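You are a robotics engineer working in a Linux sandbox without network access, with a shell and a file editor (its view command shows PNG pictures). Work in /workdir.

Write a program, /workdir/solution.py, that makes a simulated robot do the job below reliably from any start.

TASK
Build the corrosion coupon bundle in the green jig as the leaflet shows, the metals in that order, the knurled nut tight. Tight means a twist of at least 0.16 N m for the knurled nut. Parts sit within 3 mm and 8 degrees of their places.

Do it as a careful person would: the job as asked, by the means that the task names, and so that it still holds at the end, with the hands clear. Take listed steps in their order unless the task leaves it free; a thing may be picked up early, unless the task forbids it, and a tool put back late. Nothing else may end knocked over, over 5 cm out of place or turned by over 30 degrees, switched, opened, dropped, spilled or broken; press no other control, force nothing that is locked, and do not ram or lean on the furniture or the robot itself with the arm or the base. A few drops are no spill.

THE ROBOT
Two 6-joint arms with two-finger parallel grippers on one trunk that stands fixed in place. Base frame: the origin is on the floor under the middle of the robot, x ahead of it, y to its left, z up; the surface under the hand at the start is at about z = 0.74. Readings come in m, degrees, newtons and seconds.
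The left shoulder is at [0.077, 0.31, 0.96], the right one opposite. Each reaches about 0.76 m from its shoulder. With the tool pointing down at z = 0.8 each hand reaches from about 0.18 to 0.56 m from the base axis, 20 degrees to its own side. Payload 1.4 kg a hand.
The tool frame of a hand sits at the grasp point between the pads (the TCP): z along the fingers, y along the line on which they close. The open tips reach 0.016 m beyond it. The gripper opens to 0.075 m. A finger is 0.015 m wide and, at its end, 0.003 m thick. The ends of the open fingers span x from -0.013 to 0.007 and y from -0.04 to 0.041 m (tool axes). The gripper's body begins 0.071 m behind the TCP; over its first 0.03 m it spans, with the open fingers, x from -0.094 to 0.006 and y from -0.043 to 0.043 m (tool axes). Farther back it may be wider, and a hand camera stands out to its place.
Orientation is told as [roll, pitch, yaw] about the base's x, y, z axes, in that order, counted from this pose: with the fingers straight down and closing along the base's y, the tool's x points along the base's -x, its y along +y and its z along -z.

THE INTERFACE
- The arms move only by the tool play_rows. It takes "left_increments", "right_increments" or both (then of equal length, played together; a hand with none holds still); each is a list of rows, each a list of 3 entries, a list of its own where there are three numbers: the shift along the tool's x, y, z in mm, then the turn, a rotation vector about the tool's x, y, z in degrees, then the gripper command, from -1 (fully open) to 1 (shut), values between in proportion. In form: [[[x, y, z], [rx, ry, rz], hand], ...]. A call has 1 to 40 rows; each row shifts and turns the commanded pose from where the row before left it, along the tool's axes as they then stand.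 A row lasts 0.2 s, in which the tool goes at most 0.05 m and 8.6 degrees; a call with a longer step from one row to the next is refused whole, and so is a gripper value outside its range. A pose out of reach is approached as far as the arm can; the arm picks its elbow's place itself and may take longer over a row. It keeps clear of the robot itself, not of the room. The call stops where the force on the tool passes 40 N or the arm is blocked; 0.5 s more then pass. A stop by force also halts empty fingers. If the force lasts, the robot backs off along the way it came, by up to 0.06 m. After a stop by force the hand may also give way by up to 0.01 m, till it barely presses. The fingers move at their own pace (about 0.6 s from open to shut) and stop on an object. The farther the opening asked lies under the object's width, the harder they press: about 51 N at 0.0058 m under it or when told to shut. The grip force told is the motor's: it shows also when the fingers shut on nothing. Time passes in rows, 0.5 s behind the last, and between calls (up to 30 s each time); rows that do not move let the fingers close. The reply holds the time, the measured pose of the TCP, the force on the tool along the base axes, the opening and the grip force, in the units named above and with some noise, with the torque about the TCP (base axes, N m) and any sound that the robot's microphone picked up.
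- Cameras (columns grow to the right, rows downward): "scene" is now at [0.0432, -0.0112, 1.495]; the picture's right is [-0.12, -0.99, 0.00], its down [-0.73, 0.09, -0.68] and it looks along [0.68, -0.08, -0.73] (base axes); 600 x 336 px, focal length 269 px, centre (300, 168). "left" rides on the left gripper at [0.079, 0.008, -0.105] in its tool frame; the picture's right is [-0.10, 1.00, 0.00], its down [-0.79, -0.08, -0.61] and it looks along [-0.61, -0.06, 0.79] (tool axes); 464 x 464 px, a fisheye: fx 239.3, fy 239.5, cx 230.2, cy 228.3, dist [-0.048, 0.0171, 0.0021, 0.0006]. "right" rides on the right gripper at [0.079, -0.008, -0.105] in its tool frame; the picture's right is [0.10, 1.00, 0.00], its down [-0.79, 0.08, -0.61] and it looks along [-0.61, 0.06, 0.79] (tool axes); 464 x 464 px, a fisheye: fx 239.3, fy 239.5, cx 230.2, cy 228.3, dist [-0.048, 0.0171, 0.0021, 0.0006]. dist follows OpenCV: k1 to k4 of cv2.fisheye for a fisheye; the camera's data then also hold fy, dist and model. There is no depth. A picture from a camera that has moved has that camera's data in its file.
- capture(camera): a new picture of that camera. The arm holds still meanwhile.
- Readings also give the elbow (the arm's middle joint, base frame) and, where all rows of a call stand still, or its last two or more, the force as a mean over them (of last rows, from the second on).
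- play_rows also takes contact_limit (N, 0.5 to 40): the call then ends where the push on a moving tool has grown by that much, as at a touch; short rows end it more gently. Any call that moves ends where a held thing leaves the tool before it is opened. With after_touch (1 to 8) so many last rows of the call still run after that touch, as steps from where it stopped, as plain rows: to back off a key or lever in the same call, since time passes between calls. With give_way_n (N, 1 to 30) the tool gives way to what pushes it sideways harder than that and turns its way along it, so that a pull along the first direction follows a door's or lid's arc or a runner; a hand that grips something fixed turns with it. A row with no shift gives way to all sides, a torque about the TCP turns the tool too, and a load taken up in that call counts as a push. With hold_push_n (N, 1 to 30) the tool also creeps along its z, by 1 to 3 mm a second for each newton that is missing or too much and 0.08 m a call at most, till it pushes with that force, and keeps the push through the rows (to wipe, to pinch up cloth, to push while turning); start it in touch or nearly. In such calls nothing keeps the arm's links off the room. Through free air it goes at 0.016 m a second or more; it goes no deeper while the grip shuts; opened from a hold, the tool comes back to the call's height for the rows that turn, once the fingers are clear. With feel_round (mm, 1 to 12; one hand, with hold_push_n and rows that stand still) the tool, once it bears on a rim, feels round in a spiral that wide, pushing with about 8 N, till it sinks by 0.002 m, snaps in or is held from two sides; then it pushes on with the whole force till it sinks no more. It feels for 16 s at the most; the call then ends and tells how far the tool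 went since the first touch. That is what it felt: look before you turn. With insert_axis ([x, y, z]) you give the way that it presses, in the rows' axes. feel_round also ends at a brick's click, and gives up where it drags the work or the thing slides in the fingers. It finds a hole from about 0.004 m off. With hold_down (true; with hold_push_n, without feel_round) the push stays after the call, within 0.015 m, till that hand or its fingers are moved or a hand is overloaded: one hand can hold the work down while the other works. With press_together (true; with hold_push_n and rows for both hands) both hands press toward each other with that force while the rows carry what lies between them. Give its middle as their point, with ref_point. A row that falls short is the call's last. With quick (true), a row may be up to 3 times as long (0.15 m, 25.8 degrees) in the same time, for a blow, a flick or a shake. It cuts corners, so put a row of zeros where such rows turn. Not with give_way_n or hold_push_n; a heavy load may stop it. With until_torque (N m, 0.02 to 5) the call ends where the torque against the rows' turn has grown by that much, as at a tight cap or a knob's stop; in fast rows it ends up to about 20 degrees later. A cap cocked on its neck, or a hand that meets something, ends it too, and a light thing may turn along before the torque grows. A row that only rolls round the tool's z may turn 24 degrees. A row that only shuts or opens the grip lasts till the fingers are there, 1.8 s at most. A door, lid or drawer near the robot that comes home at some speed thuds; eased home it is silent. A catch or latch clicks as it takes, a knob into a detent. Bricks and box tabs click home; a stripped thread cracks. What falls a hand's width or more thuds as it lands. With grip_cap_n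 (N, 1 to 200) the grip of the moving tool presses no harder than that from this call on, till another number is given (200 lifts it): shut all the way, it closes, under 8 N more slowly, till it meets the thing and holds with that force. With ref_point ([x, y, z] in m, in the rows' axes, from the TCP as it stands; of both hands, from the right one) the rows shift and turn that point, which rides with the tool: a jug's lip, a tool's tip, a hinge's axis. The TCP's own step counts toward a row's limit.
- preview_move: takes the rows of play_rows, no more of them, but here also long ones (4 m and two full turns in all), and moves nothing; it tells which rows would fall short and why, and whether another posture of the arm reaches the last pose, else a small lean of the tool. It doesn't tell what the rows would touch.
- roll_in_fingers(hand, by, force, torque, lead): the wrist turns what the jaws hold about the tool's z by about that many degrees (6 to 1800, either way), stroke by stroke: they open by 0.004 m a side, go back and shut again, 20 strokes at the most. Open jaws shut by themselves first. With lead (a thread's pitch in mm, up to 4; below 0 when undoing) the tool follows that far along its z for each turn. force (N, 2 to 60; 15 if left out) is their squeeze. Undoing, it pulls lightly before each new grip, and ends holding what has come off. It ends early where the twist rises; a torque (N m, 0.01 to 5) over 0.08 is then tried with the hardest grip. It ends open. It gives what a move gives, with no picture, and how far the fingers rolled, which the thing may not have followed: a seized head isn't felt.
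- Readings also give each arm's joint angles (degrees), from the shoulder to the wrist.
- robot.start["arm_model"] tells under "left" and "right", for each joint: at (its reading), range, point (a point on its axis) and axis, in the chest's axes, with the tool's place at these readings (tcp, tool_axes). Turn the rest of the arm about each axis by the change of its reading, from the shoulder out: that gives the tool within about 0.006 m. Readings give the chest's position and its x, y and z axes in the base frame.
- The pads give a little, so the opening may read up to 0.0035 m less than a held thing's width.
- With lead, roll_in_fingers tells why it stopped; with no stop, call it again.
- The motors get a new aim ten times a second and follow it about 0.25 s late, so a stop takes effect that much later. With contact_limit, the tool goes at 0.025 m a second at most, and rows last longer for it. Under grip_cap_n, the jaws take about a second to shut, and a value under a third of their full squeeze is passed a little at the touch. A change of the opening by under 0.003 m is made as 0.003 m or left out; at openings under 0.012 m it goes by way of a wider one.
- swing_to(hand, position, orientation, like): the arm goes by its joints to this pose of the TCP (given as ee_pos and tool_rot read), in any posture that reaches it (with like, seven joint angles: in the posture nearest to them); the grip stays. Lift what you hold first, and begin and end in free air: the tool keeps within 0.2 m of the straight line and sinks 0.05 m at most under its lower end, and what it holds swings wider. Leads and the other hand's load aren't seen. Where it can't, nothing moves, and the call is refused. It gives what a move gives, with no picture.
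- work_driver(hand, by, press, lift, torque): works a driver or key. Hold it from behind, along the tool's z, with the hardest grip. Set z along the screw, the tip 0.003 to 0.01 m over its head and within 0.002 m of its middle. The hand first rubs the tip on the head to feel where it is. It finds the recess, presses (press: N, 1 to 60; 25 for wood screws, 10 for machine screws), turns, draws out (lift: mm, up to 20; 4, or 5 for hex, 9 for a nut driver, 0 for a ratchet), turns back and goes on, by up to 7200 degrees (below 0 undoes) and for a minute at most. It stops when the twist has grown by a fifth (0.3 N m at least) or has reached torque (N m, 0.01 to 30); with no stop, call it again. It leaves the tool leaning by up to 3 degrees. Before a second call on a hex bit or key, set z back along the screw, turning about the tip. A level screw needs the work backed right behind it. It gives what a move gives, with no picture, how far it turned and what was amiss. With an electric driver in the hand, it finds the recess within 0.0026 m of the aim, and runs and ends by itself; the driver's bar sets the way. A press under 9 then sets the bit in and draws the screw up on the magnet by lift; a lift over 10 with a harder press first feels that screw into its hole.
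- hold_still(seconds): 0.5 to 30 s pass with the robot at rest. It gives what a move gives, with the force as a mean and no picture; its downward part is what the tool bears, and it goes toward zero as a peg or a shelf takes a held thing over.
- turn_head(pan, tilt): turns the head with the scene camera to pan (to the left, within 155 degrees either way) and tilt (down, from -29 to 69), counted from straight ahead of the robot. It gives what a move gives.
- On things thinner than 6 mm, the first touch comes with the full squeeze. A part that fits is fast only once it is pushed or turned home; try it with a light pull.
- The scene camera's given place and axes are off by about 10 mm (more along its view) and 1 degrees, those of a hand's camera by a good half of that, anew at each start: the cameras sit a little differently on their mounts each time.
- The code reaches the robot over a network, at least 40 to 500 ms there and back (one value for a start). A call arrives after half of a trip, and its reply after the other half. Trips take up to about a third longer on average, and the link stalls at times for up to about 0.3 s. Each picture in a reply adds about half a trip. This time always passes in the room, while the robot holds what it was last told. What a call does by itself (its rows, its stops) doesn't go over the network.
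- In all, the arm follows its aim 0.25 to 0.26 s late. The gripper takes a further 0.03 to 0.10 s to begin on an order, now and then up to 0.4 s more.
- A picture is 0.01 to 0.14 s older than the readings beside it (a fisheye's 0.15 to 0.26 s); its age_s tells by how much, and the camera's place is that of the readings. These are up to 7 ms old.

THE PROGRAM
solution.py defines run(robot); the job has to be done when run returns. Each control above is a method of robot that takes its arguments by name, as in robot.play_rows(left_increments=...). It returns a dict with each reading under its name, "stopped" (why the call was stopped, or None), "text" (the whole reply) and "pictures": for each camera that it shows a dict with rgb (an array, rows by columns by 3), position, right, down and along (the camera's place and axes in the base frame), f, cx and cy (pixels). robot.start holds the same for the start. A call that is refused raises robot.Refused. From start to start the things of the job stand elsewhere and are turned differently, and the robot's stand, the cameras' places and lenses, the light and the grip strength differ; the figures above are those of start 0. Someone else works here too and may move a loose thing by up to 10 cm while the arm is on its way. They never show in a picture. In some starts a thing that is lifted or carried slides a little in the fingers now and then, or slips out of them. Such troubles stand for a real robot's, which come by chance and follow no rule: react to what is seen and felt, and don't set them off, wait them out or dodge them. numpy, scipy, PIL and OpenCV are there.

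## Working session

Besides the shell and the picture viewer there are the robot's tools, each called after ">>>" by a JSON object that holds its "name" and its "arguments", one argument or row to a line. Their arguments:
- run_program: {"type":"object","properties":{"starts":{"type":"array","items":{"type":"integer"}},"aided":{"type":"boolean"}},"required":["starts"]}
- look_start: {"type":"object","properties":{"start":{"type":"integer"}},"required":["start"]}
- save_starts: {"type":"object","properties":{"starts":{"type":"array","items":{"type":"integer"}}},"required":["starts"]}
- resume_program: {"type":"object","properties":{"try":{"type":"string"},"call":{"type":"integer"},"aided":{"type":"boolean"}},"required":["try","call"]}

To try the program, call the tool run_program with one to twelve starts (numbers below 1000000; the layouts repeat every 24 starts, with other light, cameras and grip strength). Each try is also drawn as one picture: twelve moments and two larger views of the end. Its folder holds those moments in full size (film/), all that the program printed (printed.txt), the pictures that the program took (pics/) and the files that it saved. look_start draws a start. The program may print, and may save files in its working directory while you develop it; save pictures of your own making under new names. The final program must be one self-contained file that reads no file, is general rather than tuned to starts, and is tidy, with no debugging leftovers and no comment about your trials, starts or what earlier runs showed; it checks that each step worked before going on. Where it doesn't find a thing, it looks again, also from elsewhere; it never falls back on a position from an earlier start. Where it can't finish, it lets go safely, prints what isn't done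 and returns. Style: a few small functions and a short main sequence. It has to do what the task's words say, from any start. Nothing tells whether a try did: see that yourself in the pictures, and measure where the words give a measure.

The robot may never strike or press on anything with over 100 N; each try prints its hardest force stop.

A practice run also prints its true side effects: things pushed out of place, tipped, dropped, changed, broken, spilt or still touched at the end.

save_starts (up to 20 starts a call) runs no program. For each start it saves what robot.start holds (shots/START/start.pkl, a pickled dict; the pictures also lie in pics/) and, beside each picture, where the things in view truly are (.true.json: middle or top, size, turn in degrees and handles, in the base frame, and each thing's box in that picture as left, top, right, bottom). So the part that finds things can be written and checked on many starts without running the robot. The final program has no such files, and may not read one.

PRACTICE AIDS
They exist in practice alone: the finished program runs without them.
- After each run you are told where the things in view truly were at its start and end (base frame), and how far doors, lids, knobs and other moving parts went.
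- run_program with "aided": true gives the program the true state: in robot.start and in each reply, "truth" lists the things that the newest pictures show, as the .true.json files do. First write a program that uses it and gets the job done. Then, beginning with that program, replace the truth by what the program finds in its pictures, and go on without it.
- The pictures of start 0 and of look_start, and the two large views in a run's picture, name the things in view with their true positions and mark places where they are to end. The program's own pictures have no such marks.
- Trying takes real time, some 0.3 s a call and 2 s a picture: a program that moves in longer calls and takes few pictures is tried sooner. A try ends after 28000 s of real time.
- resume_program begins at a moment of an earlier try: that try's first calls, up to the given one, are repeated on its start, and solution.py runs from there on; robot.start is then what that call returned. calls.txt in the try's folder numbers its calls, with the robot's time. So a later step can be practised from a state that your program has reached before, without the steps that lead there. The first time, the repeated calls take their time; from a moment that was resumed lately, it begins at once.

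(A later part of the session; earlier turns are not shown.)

```bash
cd /workdir && cat src/p3_arm.py
```

```text
# ---------------------------------------------------------------- the arms

JOINTS = [0, 1, 3, 4, 5, 6]
WIDE = 0.075
CRUISE = 0.15
FRICTION = np.array([0.15, 0.4, 0.6, 0.65, 0.55, 0.6]) * DEG
BACK_OFF = np.array([0.9, 0, 0, 0, 1.6, 2.0]) * DEG
MARGIN = np.array([3, 3, 18, 5, 5, 5]) * DEG
STRAIGHT_ELBOW = 22 * DEG
FINGER = np.array([(7.37, 14.91, -31.4), (7.13, 7.51, -13.27), (6.93, 2.69, 14.34),
                   (6.29, 0.35, 14.58), (-4.85, -0.23, 12.6), (-33.3, 1.1, -18.76)]) * MM


class Chain:
    """The nominal kinematics of one arm; frame takes the base frame to the kit's."""

    def __init__(self, start, side):
        model, chest = start["arm_model"][side], np.array(start["chest position"])
        self.zero = np.radians(model["at"])[JOINTS]
        self.low, self.high = np.radians(model["range"])[JOINTS].T
        self.low[2] = STRAIGHT_ELBOW
        self.points = np.array(model["point"])[JOINTS] + chest
        self.axes = unit(np.array(model["axis"])[JOINTS])
        self.tool = pose(Rotation.from_matrix(np.array(model["tool_axes"]).T).as_matrix(), model["tcp"] + chest)
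        self.frame = pose(None, -TABLE_Z * UP)

    def forward(self, q):
        """The tool's pose and its Jacobian."""
        R, p = self.frame[:3, :3], self.frame[:3, 3]
        axes, points = np.empty((2, 6, 3))
        for k in range(6):
            axes[k], points[k] = R @ self.axes[k], R @ self.points[k] + p
            R = R @ turn(self.axes[k] * (q[k] - self.zero[k]))
            p = points[k] - R @ self.points[k]
        T = pose(R, p) @ self.tool
        return T, np.vstack([np.cross(axes, T[:3, 3] - points).T, axes.T])

    def inverse(self, T, q, margin=MARGIN, turning=0.5):
        """The joints that bring the tool nearest to T, and by how much it then misses."""
        weight = np.repeat([1, turning], 3)
        low, high = self.low + margin, self.high - margin
        q = np.clip(q, low, high)
        for _ in range(40):
            now, J = self.forward(q)
            miss, J = gap(T, now) * weight, J * weight[:, None]
            pull = J.T @ miss
            J[:, ((q >= high) & (pull > 0)) | ((q <= low) & (pull < 0))] = 0
            step = np.linalg.solve(J.T @ J + 2e-5 * np.eye(6), J.T @ miss)
            if np.abs(step).max() < 3e-5:
                break
            q = np.clip(q + step * min(1, 0.4 / np.abs(step).max()), low, high)
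        return q, np.linalg.norm(miss)


class Errors:
    """How far the tool truly is from its reading: a Gaussian process that learns from pictures."""

    def __init__(self):
        self.samples, self.values, self.noises = [], [], []

    @staticmethod
    def features(q, T, J, travel):
        whole = np.eye(6)
        whole[:3, 3:] = np.cross(np.eye(3), T[:3, 3]).T
        steady = np.hstack([J * 2.2 * DEG, whole * [0.015, 0.015, 0.003, 0.003, 0.003, 0.015]])
        smooth = np.hstack([J * 0.5 * DEG, np.diag([1, 1, 1, 3, 3, 3]) * MM])
        return q, travel, steady, smooth, J * 0.2 * DEG

    @staticmethod
    def kernel(these, those):
        a, b = [[np.array(column) for column in zip(*samples)] for samples in (these, those)]
        near = np.exp(-0.5 * ((a[0][:, None] - b[0]) ** 2).sum(2) / 0.8 ** 2)
        lately = np.exp(-np.abs(a[1][:, None] - b[1]) / 2.0)
        steady, smooth, drift = (np.vstack(x) @ np.vstack(y).T for x, y in zip(a[2:], b[2:]))
        return steady + smooth * np.kron(near, np.ones((6, 6))) + drift * np.kron(lately, np.ones((6, 6)))

    def learn(self, sample, value, noise):
        for kept, new in ((self.samples, sample), (self.values, value), (self.noises, noise)):
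            kept.append(new)
            del kept[12:-30]
        self.weights = np.linalg.inv(self.kernel(self.samples, self.samples) + block_diag(*self.noises))
        self.gains = self.weights @ np.concatenate(self.values)

    def mean(self, sample):
        return self.kernel([sample], self.samples) @ self.gains if self.samples else np.zeros(6)

    def spread(self, sample):
        covariance = self.kernel([sample], [sample])
        if self.samples:
            cross = self.kernel([sample], self.samples)
            covariance = covariance - cross @ self.weights @ cross.T
        return np.sqrt(np.abs(np.diag(covariance)))


def finger_outline(opening):
    """The fingers' silhouette as their own camera sees it, in the tool frame."""
    edges = []
    for side in (-1, 1):
        corners = (FINGER + [0, opening / 2, 0]) * [1, side, 1]
        edges += [line(corners[k], corners[k + 1], n, trim)
                  for k, (n, trim) in enumerate([(10, 0.12), (10, 0.12), (3, 0.35), (4, 0.25), (14, 0.1)])]
    return np.vstack(edges)


def finger_corners(opening):
    """Corners of convex pieces that make up the two fingers, in the tool frame."""
    cuts = [(14.6, -5, 2.7), (-13, -28, 7.5), (-31, -46, 15), (-52, -75, 25), (-71, -94, 25)]
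    cuts = np.array([[(7, 0, z), (7, thick, z), (far, 3, z), (far, 0, z)] for z, far, thick in cuts]) * MM
    cuts[..., 1] += opening / 2
    return [np.vstack(cuts[k:k + 2]) * [1, side, 1] for side in (-1, 1) for k in range(4)]


def hand_points(opening):
    """Points on the fingers, the gripper's body and its camera, in the tool frame."""
    blocks = [np.array([(x, y * half, z) for z in zs for x, y in rectangle(*xs, -1, 1)]) * MM
              for xs, half, zs in (((-97, 10), 62, (-69, -110)), ((10, 98), 24, (-95, -135)))]
    points = []
    for corners in finger_corners(opening) + blocks:
        rims = np.vstack(np.linspace(corners.reshape(2, 4, 3), np.roll(corners.reshape(2, 4, 3), 1, 1), 10).swapaxes(1, 2))
        points.append(np.vstack(np.linspace(rims[:, 0], rims[:, 1], 8)))
    return np.vstack(points)


class Arm:
    """One arm with its camera. Poses are true poses of the tool in the kit frame."""

    def __init__(self, robot, side, kit):
        self.robot, self.side, self.kit = robot, side, kit
        self.sign = 1 if side == "left" else -1
        self.chain, self.errors = Chain(robot.start, side), Errors()
        self.q, self.travel = self.chain.zero, 0.0
        self.read(robot.start)
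        self.aim, self.lag = self.q.copy(), None
        self.opening, self.held, self.grip, self.span = self.width, None, None, None
        self.mount = inv(self.reading) @ View(robot.start["pictures"][side]).T
        self.home = np.array([-35, 0, 85, 84, 90, -35]) * DEG

    def read(self, reply):
        self.reply = reply
        axes = Rotation.from_euler("xyz", reply[self.side + "_tool_rot"], degrees=True).as_matrix()
        self.reading = pose(axes @ tool_axes(0, 0), reply[self.side + "_ee_pos"])
        q = np.radians(reply[self.side + "_joint angles"])[JOINTS]
        q = self.chain.inverse(self.chain.frame @ self.reading, q, -MARGIN / 3)[0]
        self.travel += np.abs(q - self.q).max()
        self.q, self.width = q, reply[self.side + "_width"]

    @property
    def push(self):
        """The upward force on the tool, friction included."""
        return self.reply[self.side + "_contact_force"][2]

    def sample(self, q):
        return self.errors.features(q, *self.chain.forward(q), self.travel)

    def pose_at(self, q):
        return nudged(self.chain.forward(q)[0], self.errors.mean(self.sample(q)))

    @property
    def T(self):
        return self.pose_at(self.q)

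    def solve(self, T, q=None, margin=MARGIN, turning=0.5):
        """The joint readings at which the tool is nearest to T, and by how much it then misses."""
        q = self.q if q is None else q
        for _ in range(3):
            q, miss = self.chain.inverse(nudged(T, -self.errors.mean(self.sample(q))), q, margin, turning)
        return q, miss

    def reaches(self, T):
        return self.solve(T, self.home)[1] < 0.5 * MM

    def bearing(self, place):
        """The heading from the shoulder to a place."""
        x, y, _ = place - apply(self.chain.frame, self.chain.points[0])
        return np.arctan2(y, x)

    def over_table(self, x, y, z, yaw, lean):
        """A pose given in the base frame, with y and yaw (degrees) counted to this arm's own side."""
        return self.chain.frame @ pose(tool_axes(self.sign * yaw * DEG, lean * DEG), [x, self.sign * y, TABLE_Z + z])

    def rows(self, aims, step):
        """Rows that lead the command through these joint positions."""
        rows, q, here = [], self.aim, self.chain.forward(self.aim)[0]
        grip = float(np.clip(1 - 2 * self.opening / WIDE, -1, 1))
        for aim in aims:
            ways = np.array([self.chain.forward(q + s * (aim - q))[1] @ (aim - q) for s in (0, 0.5, 1)])
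            n = max(np.linalg.norm(ways[:, :3], axis=1).max() / step, np.linalg.norm(ways[:, 3:], axis=1).max() / (8.3 * DEG))
            for between in np.linspace(q, aim, int(n) + 2)[1:]:
                there = self.chain.forward(between)[0]
                move, here = inv(here) @ there, there
                rows.append((between, [(move[:3, 3] / MM).tolist(), (turn_of(move[:3, :3]) / DEG).tolist(), grip]))
            q = aim
        return rows

    def play(self, aims, step=0.035, rest=0, **options):
        """Command these joint positions in turn; False if the robot broke the move off."""
        aims = [np.clip(aim, self.chain.low + DEG, self.chain.high - DEG) for aim in aims]
        rows = self.rows(aims + (aims or [self.aim])[-1:] * rest, step)
        for first in range(0, len(rows), 40):
            joints, chunk = zip(*rows[first:first + 40])
            self.read(self.robot.play_rows(**{self.side + "_increments": list(chunk)}, **options))
            broken_off = self.reply["stopped"] or "as far as the arm can" in self.reply["text"]
            self.aim = self.q.copy() if broken_off else joints[-1]
            if broken_off: note("BROKEN OFF", self.reply["stopped"] or self.reply["text"][-400:], self.T[:3, 3] / MM, self.q / DEG)  #DEV
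            if self.held and not self.grips(self.span):
                note("LOST", self.held.name, self.width / MM, self.T[:3, 3] / MM)  #DEV
                raise Mislaid(f"the {self.held.name} slipped from the fingers")
            if broken_off:
                return False
        return True

    def grips(self, span):
        return abs(self.width + 1.5 * MM - span) < 2.5 * MM

    def set_opening(self, opening, **options):
        self.opening = opening
        self.play([], rest=1, **options)

    def move(self, T, height=CRUISE):
        """Travel to T in free air, with the tool at this height on the way."""
        if not any(self.play(self.way_to(T, height), rest=2) for _ in range(3)):
            raise Trouble(f"the {self.side} arm was stopped on its way")
        self.aim = self.q + np.clip(self.aim - self.q, -1.6 * FRICTION, 1.6 * FRICTION)
        self.lag = None

    def go_home(self):
        if np.abs(self.q - self.home).max() > 5 * DEG:
            self.move(self.pose_at(self.home))

    def way_to(self, T, height):
        here, goal = self.T, self.solve(T, self.solve(T, self.home)[0], turning=0.05)[0]
        raised = [self.solve(shifted(A, UP * s * max(0, height - A[2, 3])), q, turning=0.05)[0]
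                  for A, q in ((here, self.q), (T, goal)) for s in (0.5, 1)]
        way = [raised[0]]
        for q in np.linspace(raised[1], raised[3], 5):
            A = self.pose_at(q)
            way.append(q if A[2, 3] > height - 0.005 else self.solve(shifted(A, UP * (height - A[2, 3])), q, turning=0.05)[0])
        return [q for q in way + [raised[2]] if np.abs(q - self.q).max() > DEG] + [goal]

    def settle(self, T, lift=0.015):
        """Come to T from above, each joint always from the same side, so that its friction lag repeats."""
        q = self.solve(T, margin=MARGIN / 2)[0]
        up = self.solve(shifted(T, UP * lift), q, MARGIN / 2, 0.1)[0] - q
        first = self.lag is None
        if first:
            self.lag = np.where(BACK_OFF > 0, -1, np.clip(up / (2 * DEG), -1, 1)) * FRICTION
        aim = q - self.lag
        self.play([self.aim + up * (self.T[2, 3] < T[2, 3] + lift / 2), aim + up - BACK_OFF, aim + up - BACK_OFF / 2]
                  + list(np.linspace(aim + up, aim, 6)), 0.012, rest=2)
        self.lag += (self.q - self.aim - self.lag) * (0.9 if first else 0.5)

    def shift(self, by, step=0.005, **options):
        """Move the command along a straight line."""
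        T, n = self.T, int(np.linalg.norm(by) / 0.015) + 1
        joints = [self.q]
        for k in range(1, n + 1):
            joints.append(self.solve(shifted(T, np.multiply(by, k / n)), joints[-1], MARGIN / 2)[0])
        return self.play([self.aim + q - self.q for q in joints[1:]], step, **options)

    def touch_down(self, most, free_push):
        """Lower the hand in small steps till something bears it; free_push is what it reads in free air."""
        limit = np.clip(free_push, 1, 3) + 3
        for _ in range(round(most / 0.002)):
            if self.push < limit:
                self.shift(-UP * 0.002, 0.002)
        return self.push >= limit

    def snap(self):
        """A picture from the hand, with the hand itself masked."""
        view = View(self.robot.capture(camera=self.side)["pictures"][self.side])
        view.T = self.mount
        view.bare = view.free.copy()
        for corners in finger_corners(self.width):
            view.hide(corners)
        view.hide(np.array([(x, y, z) for x, z in ((0.009, -0.065), (0.02, -0.15)) for y in (-0.06, 0, 0.06)]))
        view.T = self.T @ self.mount
        keep(self, view)  #DEV
        return view

    def look(self):
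        view = self.snap()
        self.locate(view)
        return view

    def calibrate(self):
        """Find how the camera sits on the hand from pictures of the fingers at two openings."""
        shots = []
        for opening in (0.02, WIDE):
            self.opening = opening
            self.play([], rest=6)
            view = self.snap()
            view.T, view.free = self.mount, view.bare
            shots.append((view, finger_outline(self.width)))
        spread = np.array([4, 4, 4, 7, 7, 7]) * MM
        x = search_pose(view, shots[-1][1], spread)
        x, _, share = fit_edges([(view, lambda x, edges=edges: placed(self.mount @ inv(nudged(self.mount, x)), edges))
                                 for view, edges in shots], spread, x)
        note("mount", round(share, 2), x / MM)  #DEV
        if share > 0.7:
            self.mount = nudged(self.mount, x)
        return share > 0.7

    def locate(self, view):
        """Set the view's pose by the kit's edges and learn the arm's error from it; False if they don't fit."""
        sample = self.sample(self.q)
        T, spread = self.T, self.errors.spread(sample) + np.array([1, 1, 1, 5, 5, 5]) * MM
        outline = self.kit.outline(view.T[:3, 3])
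        if view.shows(view.pixels(outline[:, 0])).sum() < 40:
            return False
        for search in (0, 1, 2):
            view.T = T @ self.mount
            if search or spread[:3].max() > 4 * MM:
                view.T = nudged(view.T, search_pose(view, outline, spread * max(1, search)))
            first = view.T @ inv(self.mount)
            outline = self.kit.outline(view.T[:3, 3])
            x, covariance, share = fit_edges([(view, lambda x: placed(first @ inv(nudged(first, x)), outline))], spread)
            note("locate", search, round(share, 2), gap(nudged(first, x), T) / MM, spread[:3] / MM, np.sqrt(np.diag(covariance))[:3] / MM)  #DEV
            if share > 0.55:
                floor = np.diag(np.array([0.1, 0.1, 0.1, 1, 1, 1]) * MM) ** 2
                self.errors.learn(sample, gap(nudged(first, x), self.chain.forward(self.q)[0]), 4 * covariance + floor)
                break
        view.T = self.T @ self.mount
        keep(self, view, outline)  #DEV
        return share > 0.55
```

```bash
cd /workdir && cat src/p4_parts.py src/p4b_search.py
```

```text
# ---------------------------------------------------------------- the parts
# A part's frame has its origin in the middle of its underside and z along its hole.

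def prism_outline(corners, bottom, top, eye, spacing):
    edges = [loop(corners, top, spacing)]
    for a, b in zip(corners, np.roll(corners, -1, 0)):
        if unit(np.array([b[1] - a[1], a[0] - b[0]])) @ (eye[:2] - a) > 0.3 * np.linalg.norm(eye):
            edges.append(line([*a, bottom], [*b, bottom], int(np.linalg.norm(b - a) / spacing) + 1, 0.15))
    return np.vstack(edges)


class Part:
    """P is where it is. The fingers close across its span, along its y, their tips above its underside and behind its hole.

    It stands if it is upright on the table or in its place on a rack.
    Spreads of a pose are in mm along and mrad about the part's own axes; leeway is the one for searches.
    """
    tips, behind, two_sided, steady = 0.0, 5 * MM, False, 30 * DEG
    stands, astray, doubted = True, False, False

    def __init__(self, place, yaw=0.0, name=None):
        self.P, self.name = upright(place, yaw), name or self.name

    def middle(self, P=None):
        return apply(self.P if P is None else P, UP * self.height / 2)

    def racked(self):
        return self.stands and any(np.linalg.norm(self.P[:3, 3] - place) < 4 * MM for place in PEGS + [ROD_STAND])

    def rest_at(self, P):
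        """Take a pose as found, and make it exact where the part is about level or a round part lies on its side."""
        middle, R, self.stands = self.middle(P), P[:3, :3], False
        if self.two_sided and R[2, 2] < 0:
            R = R @ turn([np.pi, 0, 0])
        if R[2, 2] > 0.96 and np.ptp(self.hull() @ R[2]) < self.height + 3 * MM:
            R, foot = turn(UP * yaw_of(R)), middle - UP * self.height / 2
            for place in [foot * [1, 1, 0]] + {"plate": PEGS, "rod": [ROD_STAND]}.get(self.kind, []):
                if np.linalg.norm(foot - place) < 3.5 * MM:
                    middle[2], self.stands = place[2] + self.height / 2, True
        elif self.kind != "plate":
            across = unit(np.cross(UP, R[:, 2]))
            R = np.c_[across, np.cross(R[:, 2], across), R[:, 2]]
        self.P = pose(R, middle - self.middle(pose(R)))

    def seen_from(self, view, P):
        return self.outline(apply(inv(P), view.T[:3, 3]))

    def likeness(self, views, P):
        return 1.0

    def fit(self, views, P, spread, reaches=(5, 3, 2, 2)):
        """Refine a pose within spread; also tells the share of the outline that then lies on edges."""
        shots = [(view, lambda x, edges=self.seen_from(view, P): placed(P @ nudged(np.eye(4), x), edges)) for view in views]
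        x, _, share = fit_edges(shots, np.array(spread) * MM, reaches=reaches, faint=2.5)
        if len(views) == 1: note("fit", self.name, round(share, 2), x / MM)  #DEV
        if len(views) == 1: keep(None, views[0], shots[0][1](x))  #DEV
        return P @ nudged(np.eye(4), x), share


class Ring(Part):
    kind, leeway = "ring", np.array([4, 4, 4, 150, 150, 0])

    def outline(self, eye):
        radius, front = self.span / 2, np.arctan2(eye[1], eye[0])
        ends = UP * self.height, UP * self.collar
        near, far, bore = (*ends, ends[0]) if eye[2] > self.height / 2 else (*ends[::-1], 0 * UP)
        return np.vstack([arc(near, radius, 32), arc(bore, self.hole / 2, 16), arc(far, radius, 12, front, 2.6),
                          flanks(near + (far - near) / 4, far, radius, eye, 3)])

    def rests(self):
        lying = [turn(UP * yaw) @ turn([0, np.pi / 2, 0]) for yaw in np.arange(0, 360, 30) * DEG]
        return [np.eye(3)] * 2 + (lying[:6] if self.two_sided else lying + [turn([np.pi, 0, 0])] * 2)

    def hull(self):
        return np.vstack([arc(UP * z, self.span / 2, 16)[:, 0] for z in (0, self.height)])

    def pinches(self):
        """Ways to hold it: the point between the pads, the line on which they close, the span there and a cost."""
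        return [(UP * (self.height + self.collar) / 2, heading(a * DEG), self.span, 0) for a in range(0, 360, 15)]


class Spacer(Ring):
    name, span, hole, height, collar, two_sided = "spacer", 14 * MM, 6.6 * MM, 8 * MM, 0.0, True


class Nut(Ring):
    name, span, hole, height, collar, behind = "knurled nut", 26 * MM, 6.1 * MM, 13 * MM, 4 * MM, 7.5 * MM


class Plate(Part):
    kind, leeway = "plate", np.array([4, 4, 4, 150, 150, 150])
    span, height, tips, two_sided, steady = 51 * MM, 3 * MM, -2.5 * MM, True, 50 * DEG

    def outline(self, eye):
        return np.vstack([prism_outline(PLATE, 0, self.height, eye, 2 * MM), arc(UP * self.height, 3.3 * MM, 14)])

    def shade(self, views, P):
        """The colour of a plate at P, in logarithms, against that of the table."""
        spots = apply(P, [(x * MM, y * MM, 1.5 * MM) for x in (-7, 0, 7) for y in (-18, -10, 10, 18)])
        return np.median([np.log(np.median(view.sample(view.pixels(spots)), 0) + 10) - np.log(np.median(view.rgb[view.free > 0], 0) + 10)
                          for view in views], 0)

    def likeness(self, views, P):
        """From 0 to 1, how well the colour at P matches this plate's."""
        off = self.shade(views, P) - self.colour
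        return 1 / (1 + (off.mean() / 0.8) ** 2 + (off.std() / 0.15) ** 2)

    def rests(self):
        slopes = [np.eye(3)] + [turn(heading(a * DEG) * 0.5) for a in (0, 90, 180, 270)]
        return [turn(UP * yaw) @ slope for yaw in np.arange(0, 180, 20) * DEG for slope in slopes]

    def hull(self):
        return np.vstack([np.c_[PLATE, np.full(4, z)] for z in (0, self.height)] + [loop(PLATE, 0, 4 * MM)[:, 0]])

    def pinches(self):
        ways = [(x, 0, a, self.span, abs(x) * 2) for x in (0, -6, 6) for a in (90, 270)]
        ways += [(0, y, a, 25.4 * MM, 10 + abs(y)) for y in (0, -8, 8, -16, 16) for a in (0, 180)]
        return [(np.array([x, y, 1.5]) * MM, heading(a * DEG), span, cost) for x, y, a, span, cost in ways]


class Rod(Part):
    kind, leeway = "rod", np.array([1.5, 3, 10, 60, 50, 0])
    name, span, height, tips, steady = "tie rod", 6 * MM, 94 * MM, 72 * MM, 2 * DEG

    def outline(self, eye):
        head = loop(POCKET * 0.955, 12 * MM, 1.2 * MM)
        behind = unit(head[:, 0, :2]) @ unit(eye[:2]) < -0.88
        edges = [head[~behind], flanks(UP * 0.02, UP * 0.09, self.span / 2, eye, 16)]
        if eye[2] < 0.6 * np.linalg.norm(eye) + 0.02:
            front = np.arctan2(eye[1], eye[0])
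            edges = [edges[1], flanks(UP * 0.002, UP * 0.01, 7 * MM, eye, 6), arc(UP * self.height, 2.5 * MM, 4, front, 2.6)]
            edges += [arc(UP * z, 7 * MM, 8, front, 2.4) for z in (0, 12 * MM)]
        return np.vstack(edges)

    def rests(self):
        standing = [turn(UP * yaw) for yaw in np.arange(0, 360, 70) * DEG]
        return standing + [turn(UP * yaw) @ turn([0, 93 * DEG, 0]) for yaw in np.arange(0, 360, 8) * DEG]

    def hull(self):
        return np.vstack([arc(UP * z, self.span / 2 if z > 0.012 else 7 * MM, 4, np.pi / 4)[:, 0] for z in np.linspace(0, self.height, 20)])

    def pinches(self):
        return [(UP * z * MM, heading(a * DEG), self.span, abs(z - 68) / 2) for z in (68, 53, 82, 38, 24) for a in range(0, 360, 12)]


class RodTip(Part):
    """The free end of the rod that stands in the jig; its origin is on the end face."""
    name = "rod tip"

    def outline(self, eye):
        back = np.arctan2(-eye[1], -eye[0])
        return np.vstack([arc([0, 0, 0], 2 * MM, 8, back, 2.4), flanks(-UP * 0.012, -UP * 0.0015, 3 * MM, eye, 8)])


def flattened(view, centre, half, z):
    """The picture laid on the level z, one pixel to the millimetre: colours, where they are known, and the places."""
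    steps = np.arange(-half, half + MM / 2, MM)
    places = np.stack(np.broadcast_arrays(centre[0] + steps[:, None], centre[1] + steps, z), -1)
    uv = view.pixels(places)
    return np.log(view.sample(uv) + 10), view.shows(uv), places


def around(image, radius, n=12):
    """The image as seen radius pixels away in each of n directions."""
    moves = [np.float32([[1, 0, x], [0, 1, y]]) for x, y, _ in arc([0, 0, 0], radius, n)[:, 0]]
    return np.array([cv2.warpAffine(image, move, image.shape[::-1], borderMode=cv2.BORDER_REPLICATE) for move in moves])


def bare_table(colours, known):
    """The wide plain areas of a flattened picture."""
    smooth = cv2.GaussianBlur(colours, (0, 0), 1.0)
    slope = np.hypot(*(np.abs(cv2.Sobel(smooth, cv2.CV_32F, k, 1 - k)).max(2) for k in (0, 1))) / 8
    plain = cv2.erode(((slope < 0.018) & known).astype(np.uint8), np.ones((5, 5)))
    _, labels, stats, _ = cv2.connectedComponentsWithStats(plain, connectivity=4)
    room = cv2.distanceTransform(plain, cv2.DIST_L2, 3)
    return np.isin(labels, [k for k in np.unique(labels[room > 22]) if stats[k, 4] > 3000])


def rings_in(view, ring, kit):
    """The spacers, or nuts, that stand on the table in this view."""
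    colours, known, places = flattened(view, view.T[:3, 3] + 0.1 * view.T[:3, 2], 0.28, ring.height)
    light = cv2.GaussianBlur(colours.mean(2), (0, 0), 0.8)
    radius = ring.span / 2 / MM
    rim = around(light, (radius + 3.3) / 2)
    hole = np.sort(rim, 0)[1] - light
    if ring is Nut:
        yellow = cv2.GaussianBlur(colours[..., :2].mean(2) - colours[..., 2], (0, 0), 1.5)
        score = np.minimum(2 * hole, 2 * (around(yellow, radius - 4).min(0) - np.sort(around(yellow, radius + 10), 0)[-3]))
    else:
        score = np.minimum(hole, 4 * (rim.mean(0) - np.median(around(light, radius + 3), 0)))
    table = around(bare_table(colours, known).astype(np.float32), radius + 16, 16).mean(0)
    seen = around(known.astype(np.float32), radius).min(0) > 0.5
    by_the_kit = (np.abs(places[..., 0]) < 0.07) & (np.abs(places[..., 1] - 0.05) < 0.35)
    score[~seen | ((table < 0.2) & ~by_the_kit)] = 0
    peaks = (score == cv2.dilate(score, np.ones((13, 13)))) & (score > 0.12)
    rings = [ring(place * [1, 1, 0]) for place in places[peaks] if not kit.covers(place)]
    rings = [part for part in rings if kit.in_sight(part, view.T[:3, 3])]
    for part in rings:
        part.P, part.share = part.fit([view], part.P, (2, 2, 0.5, 1, 1, 1), (2, 2))
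    return [part for part in rings if part.share > 0.62]


# ---------------------------------------------------------------- a part that has gone astray

RANDOM = np.random.default_rng(0)


def changes(view, old):
    """From 0 to 1, how much each pixel differs from an earlier view from about the same place."""
    uv = old.pixels(view.on_level(np.indices(view.free.shape)[::-1].transpose(1, 2, 0), 0.01))
    now, then = (cv2.GaussianBlur(np.log(rgb + 20), (0, 0), 0.8) for rgb in (view.rgb, old.sample(uv)))
    known = cv2.erode(view.free * old.shows(uv), np.ones((5, 5))) > 0
    then += np.median((now - then)[known], 0)
    excess = np.maximum(now - cv2.dilate(then, None), cv2.erode(then, None) - now).max(2)
    return cv2.dilate(cv2.erode(np.clip(excess / 0.06 - 0.5, 0, 1) * known, None), np.ones((7, 7)))


def changed_places(views, changed, near):
    """Clusters of points over the table that look changed in most of the views; those by near come first."""
    steps = np.arange(-0.4, 0.4, 0.005)
    points = np.stack(np.meshgrid(near[0] + steps, near[1] + steps, np.r_[0.002:0.04:0.006, 0.05:0.1:0.012]), -1).reshape(-1, 3)
    votes, voters = np.zeros((2, len(points)))
    for view, change in zip(views, changed):
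        uv = view.pixels(points)
        weight = view.shows(uv) / np.maximum(np.linalg.norm(points - view.T[:3, 3], axis=1) / 0.3, 1) ** 3
        votes, voters = votes + weight * view.sample(uv, change), voters + weight
    score = votes / (voters + 0.4)
    points, score = points[score > 0.45], score[score > 0.45]
    score -= np.linalg.norm(points - near * [1, 1, 0], axis=1) + 2 * points[:, 2]
    while len(points):
        close = np.linalg.norm((points - points[score.argmax()])[:, :2], axis=1) < 0.025
        yield points[close][np.argsort(-score[close])[:150]]
        points, score = points[~close], score[~close]


def best_near(views, maps, part, P, spread, shifts=((0, 0, 0),), tries=400):
    """Of random poses round P (spread as in Part.fit) the one that suits the edge maps best, and its score."""
    nudges = RANDOM.normal(size=(tries, 2, 3)) * np.reshape(spread, (2, 3)) * MM * RANDOM.random((tries, 1, 1)) * 1.6
    nudges = (nudges @ P[:3, :3].T).reshape(tries, 6)
    nudges[:, :3] += RANDOM.choice(shifts, tries)
    middle = part.middle(P)
    scores = sum(on_edges(view, edges, placed(P, part.seen_from(view, P)[::2]), middle, nudges) for view, edges in zip(views, maps))
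    x = nudges[scores.argmax()]
    return scores.max() / (len(views) + 0.3), pose(turn(x[3:]), middle + x[:3]) @ shifted(P, -middle)


def likely_poses(views, coarse, fine, kit, part, cluster):
    """The few poses of a part, about a cluster of points, that suit the edge maps best."""
    poses = []
    for R in part.rests():
        P = pose(R, -part.middle(pose(R)))
        shifts = np.maximum(cluster, [-np.inf, -np.inf, -apply(P, part.hull())[:, 2].min()])
        poses.append(best_near(views, coarse, part, shifted(P, shifts.mean(0)), part.leeway * 0.8, shifts - shifts.mean(0)))
    for maps, width, kept in ((coarse, 1, 20), (fine, 0.8, 16), (fine, 0.6, 12), (fine, 0.5, 8), (fine, 0.3, 5), (fine, 0.15, 3)):
        poses = sorted((scored for scored in poses if not kit.explains(part, scored[1])), key=lambda scored: -scored[0])[:kept]
        poses = [best_near(views, maps, part, P, part.leeway * width) for _, P in poses]
    return poses


def nearest(views, place):
    """The numbers of the four nearest views that show a place."""
    showing = [k for k, view in enumerate(views) if view.shows(view.pixels(place))]
    return sorted(showing, key=lambda k: np.linalg.norm(views[k].T[:3, 3] - place))[:4]


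def stray_pose(views, kit, part, near):
    """Where a part, lost near a place, has come to lie since the kit's first views; None if that isn't seen."""
    changed = [changes(*pair) for pair in zip(views, kit.first_views)]
    coarse, fine = ([edge_maps(view, blur, change) + 0.2 * cv2.GaussianBlur(change, (0, 0), blur)
                     for view, change in zip(views, changed)] for blur in (2.5, 1.0))
    best = (0.11, None)
    found = []  #DEV
    for cluster in islice(changed_places(views, changed, near), 24):
        chosen = nearest(views, cluster.mean(0))
        showing, *maps = ([column[k] for k in chosen] for column in (views, coarse, fine))
        for score, P in likely_poses(showing, *maps, kit, part, cluster):
            P, share = part.fit(showing, P, (2, 2, 2, 80, 80, 80), (3, 2, 2))
            hull = apply(P, part.hull())
            afloat = abs(min(kit.clearance(hull, [part]), hull[:, 2].min()))
            score *= part.likeness(showing, P) / min(1 + (afloat / (6 * MM)) ** 4, 2)
            if share > 0.4 and not kit.explains(part, P):
                found.append((score, share, len(chosen), P, afloat / MM))  #DEV
                best = max(best, (score * share, P), key=lambda scored: scored[0])
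    FOUND[:] = found  #DEV
    return best[1]
```

```bash
cd /workdir && cat src/p5_task.py
```

```text
# ---------------------------------------------------------------- finding things

ORDER = ["copper", "lead", "brass", "iron", "aluminium"]
LOOKOUTS = [(0.33, 0.22, 0.16, -10, 0), (0.43, 0.11, 0.17, -15, 0), (0.53, 0.02, 0.17, -45, 33), (0.55, 0.10, 0.17, -15, 27),
            (0.50, 0.26, 0.16, -30, 15), (0.57, 0.36, 0.17, 5, 25), (0.43, 0.42, 0.17, 10, 0)]
FAR_LOOKOUTS = [(0.63, 0.22, 0.16, 0, 42), (0.60, 0.48, 0.16, 25, 40), (0.36, 0.56, 0.16, 45, 10)]


def find_kit(robot, arms, kit):
    """Find the jig and racks with the head camera and make theirs the frame of both arms."""
    picture = robot.start["pictures"]["scene"]
    for pan in (0, -25, 25, None):
        view = View(picture)
        view.T[2, 3] -= TABLE_Z
        found = kit_in_scene(view, kit)
        if found is not None:
            for arm in arms:
                arm.chain.frame = inv(found) @ arm.chain.frame
            return
        if pan is not None:
            robot.turn_head(pan=pan, tilt=55)
            picture = robot.capture(camera="scene")["pictures"]["scene"]
    raise Trouble("the jig was not found")


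def use(arm, arms):
    """Send the other arm home, out of this one's way."""
    for other in arms:
        if other is not arm:
            other.go_home()
    return arm


def take_stock(view, kit):
    """Add the spacers and the nut in this view to the known loose parts."""
    for part in rings_in(view, Spacer, kit) + rings_in(view, Nut, kit):
        if all(np.linalg.norm((part.P - known.P)[:2, 3]) > 12 * MM for known in kit.loose):
            note("stock", part.name, part.P[:3, 3] / MM)  #DEV
            kit.loose.append(part)


def survey(arms, lookouts):
    """Look the table over from these places with either hand, and yield the views."""
    for arm in arms:
        arm.opening = WIDE
        for lookout in lookouts:
            use(arm, arms).move(arm.over_table(*lookout))
            yield arm.look()


def name_coupons(views):
    """Tell the metals on the pegs apart by their colours against the white rack."""
    colours = []
    for peg in COUPON_PEGS:
        metal = peg + np.array([(x, y, 3) for x in (-18, -10, 10, 18) for y in (-7, 0, 7)]) * MM
        rack = peg + np.array([(x, y, -10) for x in (-15, 0, 15) for y in (-29, 29)]) * MM
        colours.append(np.median([np.subtract(*(np.median(np.log(view.sample(view.pixels(spots)) + 10), 0) for spots in (metal, rack)))
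                                  for view in views if view.shows(view.pixels(metal)).all()], 0))
    red, green, blue = np.transpose(colours)
    note("colours", (red - green) * 100, (green - blue) * 100, green * 100)  #DEV
    left, coupons = list(range(5)), {}
    for name, mark in (("copper", red - green), ("brass", green - blue), ("iron", -green), ("lead", -green), ("aluminium", green)):
        best = max(left, key=lambda k: mark[k])
        left.remove(best)
        coupons[name] = Plate(COUPON_PEGS[best], np.pi / 2, name + " coupon")
    return coupons


def find_again(arm, kit, part, wide=False):
    """Look at a part from close by and bring its pose up to date; wide looks some millimetres round it, too."""
    view, guesses = arm.look(), [part.P]
    if not part.stands:
        around_it, spread = part.leeway * 0.7, np.minimum(part.leeway, (2, 2, 1.5, 30, 30, 30)) + 1e-3
    elif isinstance(part, Ring):
        around_it, spread = (8, 8, 0, 0, 0, 0), (2, 2, 1.5, 1, 1, 1)
    else:
        around_it, spread = (8, 8, 0, 0, 0, 250 if isinstance(part, Rod) else 80), (1.5, 1.5, 0.3, 3, 3, 40)
    if wide and not part.racked():
        guesses += [best_near([view], [edge_maps(view, blur)], part, part.P, around_it, tries=3000)[1] for blur in (1, 1.5, 2.5)]
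    fits = [part.fit([view], guess, spread) for guess in guesses if guess is part.P or not kit.explains(part, guess)]
    P, share = max(fits, key=lambda fit: fit[1] - 10 * np.linalg.norm((fit[0] - part.P)[:3, 3]))
    if share < 0.45 and not part.doubted:
        note("GONE", part.name, part.P[:3, 3] / MM, share)  #DEV
        raise Mislaid(f"the {part.name} has gone")
    if share > 0.35 and not (isinstance(part, Rod) and part.racked()):
        part.P = P


def search(arms, kit, part, near):
    """Look for a part that was lost near a place, first where it last rested; False if it is not seen."""
    views = list(survey(arms, LOOKOUTS))
    P, share = part.fit([views[k] for k in nearest(views, part.middle())], part.P, (1.5, 1.5, 1, 10, 10, 20), (3, 2, 2))
    note("STILL", round(share, 2))  #DEV
    part.doubted = share > (0.55 if isinstance(part, Rod) else 0.7) and not kit.explains(part, P)
    if not part.doubted:
        P = stray_pose(views, kit, part, near)
        note("SEARCH", [(round(f[0], 2), round(f[1], 2), np.round(part.middle(f[3]) / MM)) for f in sorted(FOUND, key=lambda f: -f[0] * f[1])[:7:2]])  #DEV
        if P is None:
            return False
        part.rest_at(P)
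        part.astray = True
    note("FOUND", part.name, part.middle() / MM, "axis", np.round(part.P[:3, 2] * 100), truth_of(None, part.P))  #DEV
    return True


# ---------------------------------------------------------------- planning a grasp

TIP = np.array([6.5, 0, 14.6]) * MM
PAD = np.array([(x, 0, z) for z in np.arange(0, 14.7, 0.4) for x in np.arange(-16, 6.6, 0.5)
                if z < min(13.45 + 0.175 * x, 18 + 1.1 * x)]) * MM
FINGER_ROOM = 5 * MM
STEEPEST = 33 * DEG

# The tool takes the part at T, closing on span; lands: with its tips on what the part rests on.
# It then holds it over the jig with the heading yaw or, if that is None, lays it on the free table.
Plan = namedtuple("Plan", "cost arm part T span lands yaw", defaults=[None] * 6)


def cheapest(*plans):
    return min((Plan(np.inf), *plans), key=lambda plan: plan.cost)


def grasp(part, place, yaw, lean):
    """The tool's pose for holding a part that stands at this place."""
    R = tool_axes(yaw, lean)
    tips = max(part.tips, -place[2]) if part.tips else 0
    behind = part.behind - (0 if tips else lean / (10 * DEG) * MM)
    return pose(R, place + UP * tips - heading(yaw) * behind - R @ TIP)


def pinch(R, point, depth):
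    """The pose with axes R at which the pads cover a point and reach that deep below it."""
    pad = PAD @ R.T
    return pose(R, point - pad[np.abs(pad[:, 2] - pad[:, 2].min() - depth) < 0.7 * MM].mean(0))


def mouth(part):
    """Where a part's origin is as it begins to enter the pocket or to go over the rod."""
    return UP * (JIG_TOP if isinstance(part, Rod) else ROD_TOP)


def crowding(kit, part, T, span):
    """The cost of the opened hand at T being near to anything but this part; infinite if it touches."""
    points = apply(T, hand_points(span + 2 * FINGER_ROOM))
    behind = points[np.linalg.norm(points - T[:3, 3], axis=1) > 0.05]
    free = min(kit.clearance(points, [part]), behind[:, 2].min() + 4 * MM)
    return np.inf if free < 0 else 5 * max(0, 6 - free / MM)


def blindness(arm, kit, part, T):
    return 0 if kit.in_sight(part, apply(shifted(T, UP * 0.012), arm.mount[:3, 3])) else 100


def best_heading(arm, kit, part, place, yaws, lean, over=0.0):
    """Of these headings the one that suits the arm best, with its cost; the cost is infinite if none does."""
    best = (np.inf, None)
    for off, yaw in sorted((abs(wrap(yaw - arm.bearing(place))), wrap(yaw)) for yaw in yaws):
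        cost, T = 0.08 * off / DEG, grasp(part, place, yaw, lean)
        if cost < best[0] and off < 115 * DEG and arm.reaches(shifted(T, UP * over)):
            cost += crowding(kit, part, T, part.span) + (0 if over else blindness(arm, kit, part, T))
            best = min(best, (cost, yaw), key=lambda costed: costed[0])
    return best


def plan_to_jig(arms, kit, part):
    """The best way for one arm to take a standing part and hold it over the jig."""
    best, place = Plan(np.inf), part.P[:3, 3]
    yaws = yaw_of(part.P) + np.array([0, np.pi]) if isinstance(part, Plate) else np.arange(-180, 180, 15) * DEG
    for lean, arm in product(np.arange(6 * DEG, STEEPEST + 0.01, 3 * DEG), arms):
        if lean / DEG > best.cost or not part.stands:
            break
        cost, yaw = best_heading(arm, kit, part, place, yaws, lean)
        if cost < np.inf:
            ends = {Plate: [0], Rod: yaw - yaw_of(part.P) + np.arange(6) * np.pi / 3}.get(type(part), yaws)
            more, end = best_heading(arm, kit, part, mouth(part) + UP * 0.003, ends, lean, 0.015)
            lands = place[2] < 8 * MM and not isinstance(part, Rod)
            best = cheapest(best, Plan(lean / DEG + cost + more, arm, part, grasp(part, place, yaw, lean), part.span, lands, end))
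    return best


def free_middle(arm, kit):
    """A free place of the table that both arms reach."""
    grid = [apply(arm.chain.frame, [x, y, TABLE_Z]) * [1, 1, 0] for x in (0.36, 0.33, 0.39) for y in np.arange(-0.12, 0.13, 0.03)]
    return max(grid, key=lambda p: min(kit.clearance(p + [[0, 0, 0.005], [-0.06, 0, 0.03]]), 0.06) - 0.1 * np.linalg.norm(p - grid[4]))


def landing(arm, kit, part, grip, span, place):
    """How to set a part, held by grip, upright at a place or else on its side: a cost and the tool's pose.

    A plate's length, and the axis of a part on its side, are to lie across the robot's way.
    """
    for tilt, slack in ((0, part.steady), (-np.pi / 2, 15 * DEG), (np.pi / 2, 15 * DEG)):
        wanted = wrap(np.arctan2(-grip[0, 2], -grip[2, 2]) + tilt, np.pi if part.two_sided else 2 * np.pi)
        leans = [np.clip(wanted, -most, most) for most in np.array([66, 54, 42, 30, 18]) * DEG]
        yaws = [-90, 90] if tilt or isinstance(part, Plate) and span < part.span else [0]
        yaws += [] if tilt or isinstance(part, Plate) else [-45, 45, -90, 90, -135, 135]
        for lean, yaw in product((lean for lean in dict.fromkeys(leans) if abs(lean - wanted) < slack), yaws):
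            T = pose(tool_axes(yaw * DEG, lean))
            hull = apply(T @ grip, part.hull())
            T[:3, 3] = place - [*hull[:, :2].mean(0), min(hull[:, 2].min(), apply(T, PAD)[:, 2].min())]
            if arm.reaches(T) and arm.reaches(shifted(T, UP * 0.03)) and crowding(kit, part, T, span) < 20:
                return (0.5 * abs(lean - wanted) + 1.5 * max(0, abs(lean) - 51 * DEG)) / DEG + 120 * bool(tilt), T
    return np.inf, None


def plan_to_middle(arms, kit, part):
    """The best way to take up a part, however it lies, and to set it right where both arms reach it."""
    ways = []
    for (point, closing, span, cost), arm, lean in product(part.pinches(), arms, np.arange(-42, 53, 3) * DEG):
        point, closing = apply(part.P, point), part.P[:3, :3] @ closing
        yaw, slope = np.arctan2(-closing[0], closing[1]), np.arcsin(closing[2])
        off = abs(wrap(yaw - arm.bearing(point)))
        if abs(slope) < 27 * DEG and off < (115 if lean > 0 else 150) * DEG:
            cost += (abs(lean - 6 * DEG) + 1.5 * abs(slope) + 0.08 * off) / DEG
            ways.append((cost, arm, turn(heading(yaw) * slope) @ tool_axes(yaw, lean), point, span))
    best, middle = Plan(np.inf), free_middle(arms[0], kit)
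    for cost, arm, R, point, span in sorted(ways, key=lambda way: way[0]):
        T = pinch(R, point, 4 * MM)
        if cost > best.cost or not arm.reaches(T):
            continue
        below = kit.drop(apply(T, np.vstack([hand_points(span + 2 * spare) for spare in (0, FINGER_ROOM)])), [part])
        if below < -3.6 * MM:
            continue
        lands = below < 5 * MM
        T = pinch(R, point, 4 * MM + below * lands)
        cost += crowding(kit, part, shifted(T, UP * 0.004 * lands), span) + blindness(arm, kit, part, T) + 8 * max(0, -below / MM - 2.5)
        if cost < best.cost:
            cost += landing(arm, kit, part, inv(T) @ part.P, span, middle)[0]
            best = cheapest(best, Plan(cost, arm, part, T, span, lands))
    return best


def best_plan(arms, kit, parts):
    """A part that has gone astray comes first, then one that can go straight to the jig."""
    for group, planner in product(([part for part in parts if part.astray], parts), (plan_to_jig, plan_to_middle)):
        plan = cheapest(*(planner(arms, kit, part) for part in group))
        if plan.cost < np.inf:
            return plan
    raise Trouble(f"the {parts[0].name} lies where the fingers cannot take it")


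# ---------------------------------------------------------------- handling

def pick_up(kit, plan):
    arm, part = plan.arm, plan.part
    hold = inv(part.P) @ plan.T
    rises = apply(part.P, part.hull())[:, 2].max() - apply(plan.T, PAD)[:, 2].min()
    over = UP * (min(rises, 0.013) + 0.003)
    wide = arm.opening = plan.span + 2 * FINGER_ROOM + 0.014 * (isinstance(part, Rod) and part.stands)
    arm.move(shifted(plan.T, UP * 0.05))
    find_again(arm, kit, part, wide=True)
    for _ in range(4):
        arm.settle(shifted(part.P @ hold, over))
        find_again(arm, kit, part)
        note("hover", gap(arm.T, shifted(part.P @ hold, over)) / MM)  #DEV
        if np.linalg.norm((arm.T - part.P @ hold)[:2, 3]) < 2 * MM:
            break
    free_push = arm.push
    arm.shift((part.P @ hold - arm.T)[:3, 3], 0.003)
    if plan.lands:
        arm.touch_down(0.012, free_push)
    arm.set_opening(0)
    note("gripped", round(arm.width / MM, 1), arm.push, apply(arm.T, TIP) / MM, part.P[:3, 3] / MM)  #DEV
    if not arm.grips(plan.span):
        arm.set_opening(wide)
        raise Mislaid(f"the fingers missed the {part.name}")
    view = arm.look()
    P = shifted(part.P, UP * ((arm.T - part.P @ hold)[2, 3] - 0.9 * MM if plan.lands else 0.4 * MM))
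    if part.stands:
        P = upright(P[:3, 3], yaw_of(arm.T @ pose(tool_axes(0, 0)) if isinstance(part, Ring) else P))
    arm.held, arm.grip, arm.span = part, inv(arm.T) @ P, plan.span
    arm.grip[1, 3] -= part.middle(arm.grip)[1]
    if plan.yaw is not None:
        check_hold(arm, view, 0.1 if isinstance(part, Rod) and part.racked() else 1)
    kit.loose.remove(part)
    kit.pegs = [peg for peg in kit.pegs if np.linalg.norm(peg - part.P[:3, 3]) > 0.01]
    part.doubted = False
    arm.shift(UP * 0.025)


def check_hold(arm, view, play=1.0):
    """Measure how the held part lies in the fingers; returns its pose."""
    across = 1.5 if isinstance(arm.held, Rod) else 0.1
    P, share = arm.held.fit([view], arm.T @ arm.grip, np.array([1.5, across, 0.1, 10, 10, 20]) * play)
    arm.grip = inv(arm.T) @ P
    note("hold", round(share, 2), arm.grip[:3, 3] / MM, truth_of(arm, P))  #DEV
    return P


def put_down(arm, kit):
    """Set the held part on the free table."""
    part = arm.held
    T = landing(arm, kit, part, arm.grip, arm.span, free_middle(arm, kit))[1]
    if T is None:
        raise Trouble(f"there is no way to put the {part.name} down")
    arm.move(shifted(T, UP * 0.035), CRUISE + 0.06 * isinstance(part, Rod))
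    arm.look()
    arm.settle(shifted(T, UP * 0.012))
    arm.touch_down(0.03, arm.push)
    note("put down", gap(arm.T, T) / MM, arm.push, np.round((arm.T @ arm.grip)[:3, 2] * 100))  #DEV
    P, arm.held = arm.T @ arm.grip, None
    part.P, part.stands, part.astray = upright(part.middle(P) * [1, 1, 0], yaw_of(P)), True, False
    kit.loose.append(part)
    arm.set_opening(min(arm.span + 0.024, WIDE))
    arm.shift(UP * 0.03)


def enter(arm, yaw):
    """Bring the held part some way into the pocket or onto the rod."""
    part, aim = arm.held, mouth(arm.held)
    turned = yaw + yaw_of(arm.T @ arm.grip) - yaw_of(arm.T @ pose(tool_axes(0, 0)))
    if not isinstance(part, Ring):
        turned -= wrap(turned, np.pi / 3 if isinstance(part, Rod) else np.pi)

    def hand_for(place):
        return upright(place, turned + twist) @ inv(arm.grip)

    for attempt in range(15):
        if attempt % 3 == 0:
            twist = (0, 9, -9, 20, -20)[attempt // 3] * DEG * isinstance(part, Rod)
            arm.move(hand_for(mouth(part) + UP * 0.022), 0 if attempt else CRUISE + max(0, part.tips - 0.02))
            view = arm.look()
            check_hold(arm, view)
            if not isinstance(part, Rod):
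                P, share = RodTip(aim).fit([view], upright(mouth(part)), (1.5, 1.5, 0.1, 10, 10, 1), (4, 2, 2))
                aim = P[:3, 3] if share > 0.68 else mouth(part)
        for rise in (0.0045 if attempt % 3 else 0.007, 0.0045, 0.0055):
            arm.settle(hand_for(aim + UP * rise))
            P = check_hold(arm, arm.look())
            note("over", (P[:3, 3] - aim) / MM, turn_of(P[:3, :3] @ turn(-UP * (turned + twist))) / MM)  #DEV
            if np.linalg.norm(P[:2, 3] - aim[:2]) < 1.2 * MM and P[2, 3] < aim[2] + 6.5 * MM:
                break
        free_push = arm.push
        arm.shift(aim - UP * 0.002 - P[:3, 3], 0.002)
        for _ in range(6):
            off = (arm.T @ arm.grip)[:3, 3] - aim
            if off[2] < -5.5 * MM or np.hypot(*off[:2]) > 3.2 * MM or arm.touch_down(0.002, free_push):
                break
        P = arm.T @ arm.grip
        note("entered", attempt, (P[:3, 3] - aim) / MM, arm.push)  #DEV
        if aim[2] - P[2, 3] > 4 * MM:
            return
        view = arm.look()
        P = arm.T @ arm.grip
        arm.grip = inv(arm.T) @ shifted(P, UP * 0.6 * (aim[2] - 0.6 * MM - P[2, 3]))
        P = check_hold(arm, view)
        note("BLOCKED", (P[:3, 3] - aim) / MM)  #DEV
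    raise Trouble(f"the {part.name} would not go in")


def seat_of(part, kit):
    return {Rod: POCKET_FLOOR, Nut: THREAD_START}.get(type(part), JIG_TOP + sum(below.height for below in kit.built[1:]))


def build_in(arm, kit, yaw):
    """Put the held part in its place in the bundle and see that it is there."""
    part, seat = arm.held, seat_of(arm.held, kit)
    enter(arm, yaw)
    P, arm.held = arm.T @ arm.grip, None
    down, fingers = P[2, 3] - seat - 2 * MM, apply(arm.T, hand_points(part.span + 6 * MM))
    down = min([drop for drop in np.arange(0, down, 0.002) if kit.clearance(fingers - UP * drop, kit.built[:1]) < 2 * MM] + [down])
    if down > MM:
        arm.shift(-UP * down, 0.004, contact_limit=8)
    note("lowered", (arm.T @ arm.grip)[:3, 3] / MM, round((P[2, 3] - down - (arm.T @ arm.grip)[2, 3]) / MM, 1), round(seat / MM), arm.push)  #DEV
    arm.set_opening(part.span + 6 * MM)
    arm.shift(UP * (ROD_TOP + 0.014 - apply(arm.T, TIP)[2]), 0.012, rest=2)
    part.P, share = part.fit([arm.look()], upright(UP * seat, yaw_of(P)), (1, 1, 0.3, 5, 5, 50))
    note("SEATED", part.name, round(share, 2), truth_of(arm, part.P))  #DEV
    if share < (0.33 if isinstance(part, Plate) else 0.5):
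        raise Mislaid(f"the {part.name} is not in its seat")
    kit.built.append(part)


def candidates(arms, kit, wanted):
    """The loose parts that will do; if none is known, the table is searched."""
    views = survey(arms, LOOKOUTS + FAR_LOOKOUTS)
    while not (known := [part for part in kit.loose if wanted in (part, type(part))]):
        view = next(views, None)
        if view is None:
            raise Trouble(f"no {wanted.name} was found")
        take_stock(view, kit)
    return known


def recover(arms, kit, arm, part):
    """Let go, back away and find a part that was missed or lost; True if it has fallen into its seat."""
    near = part.middle(arm.T @ arm.grip if arm.held else None)
    arm.held = None
    arm.set_opening(max(arm.opening, arm.width, part.span + 2 * FINGER_ROOM))
    arm.shift(UP * max(0.01, 0.13 - arm.T[2, 3]), 0.02, rest=2)
    kit.loose = [other for other in kit.loose if other is not part]
    if not search(arms, kit, part, near):
        return False
    seated = part.P[2, 2] > 0.99 and np.linalg.norm(part.P[:3, 3] - UP * seat_of(part, kit)) < 3.5 * MM
    (kit.built if seated else kit.loose).append(part)
    return seated


def fit_part(arms, kit, wanted):
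    """Build in the wanted part, or of the wanted kind the one that is easiest to bring to the jig."""
    for _ in range(14):
        plan = best_plan(arms, kit, candidates(arms, kit, wanted))
        note("FERRY" if plan.yaw is None else "PLAN", plan.part.name, plan.part.P[:3, 3] / MM, plan.arm.side, round(plan.cost), "lean/yaw/end", np.degrees([np.arctan2(-plan.T[2, 0], -plan.T[2, 2]), np.arctan2(-plan.T[0, 1], plan.T[1, 1]), plan.yaw or 0]), round(plan.span / MM), plan.lands)  #DEV
        arm = use(plan.arm, arms)
        try:
            pick_up(kit, plan)
            if plan.yaw is not None:
                return build_in(arm, kit, plan.yaw)
            put_down(arm, kit)
        except Mislaid:
            if recover(arms, kit, arm, plan.part):
                return
    raise Trouble(f"the {wanted.name} could not be brought to the jig")
```

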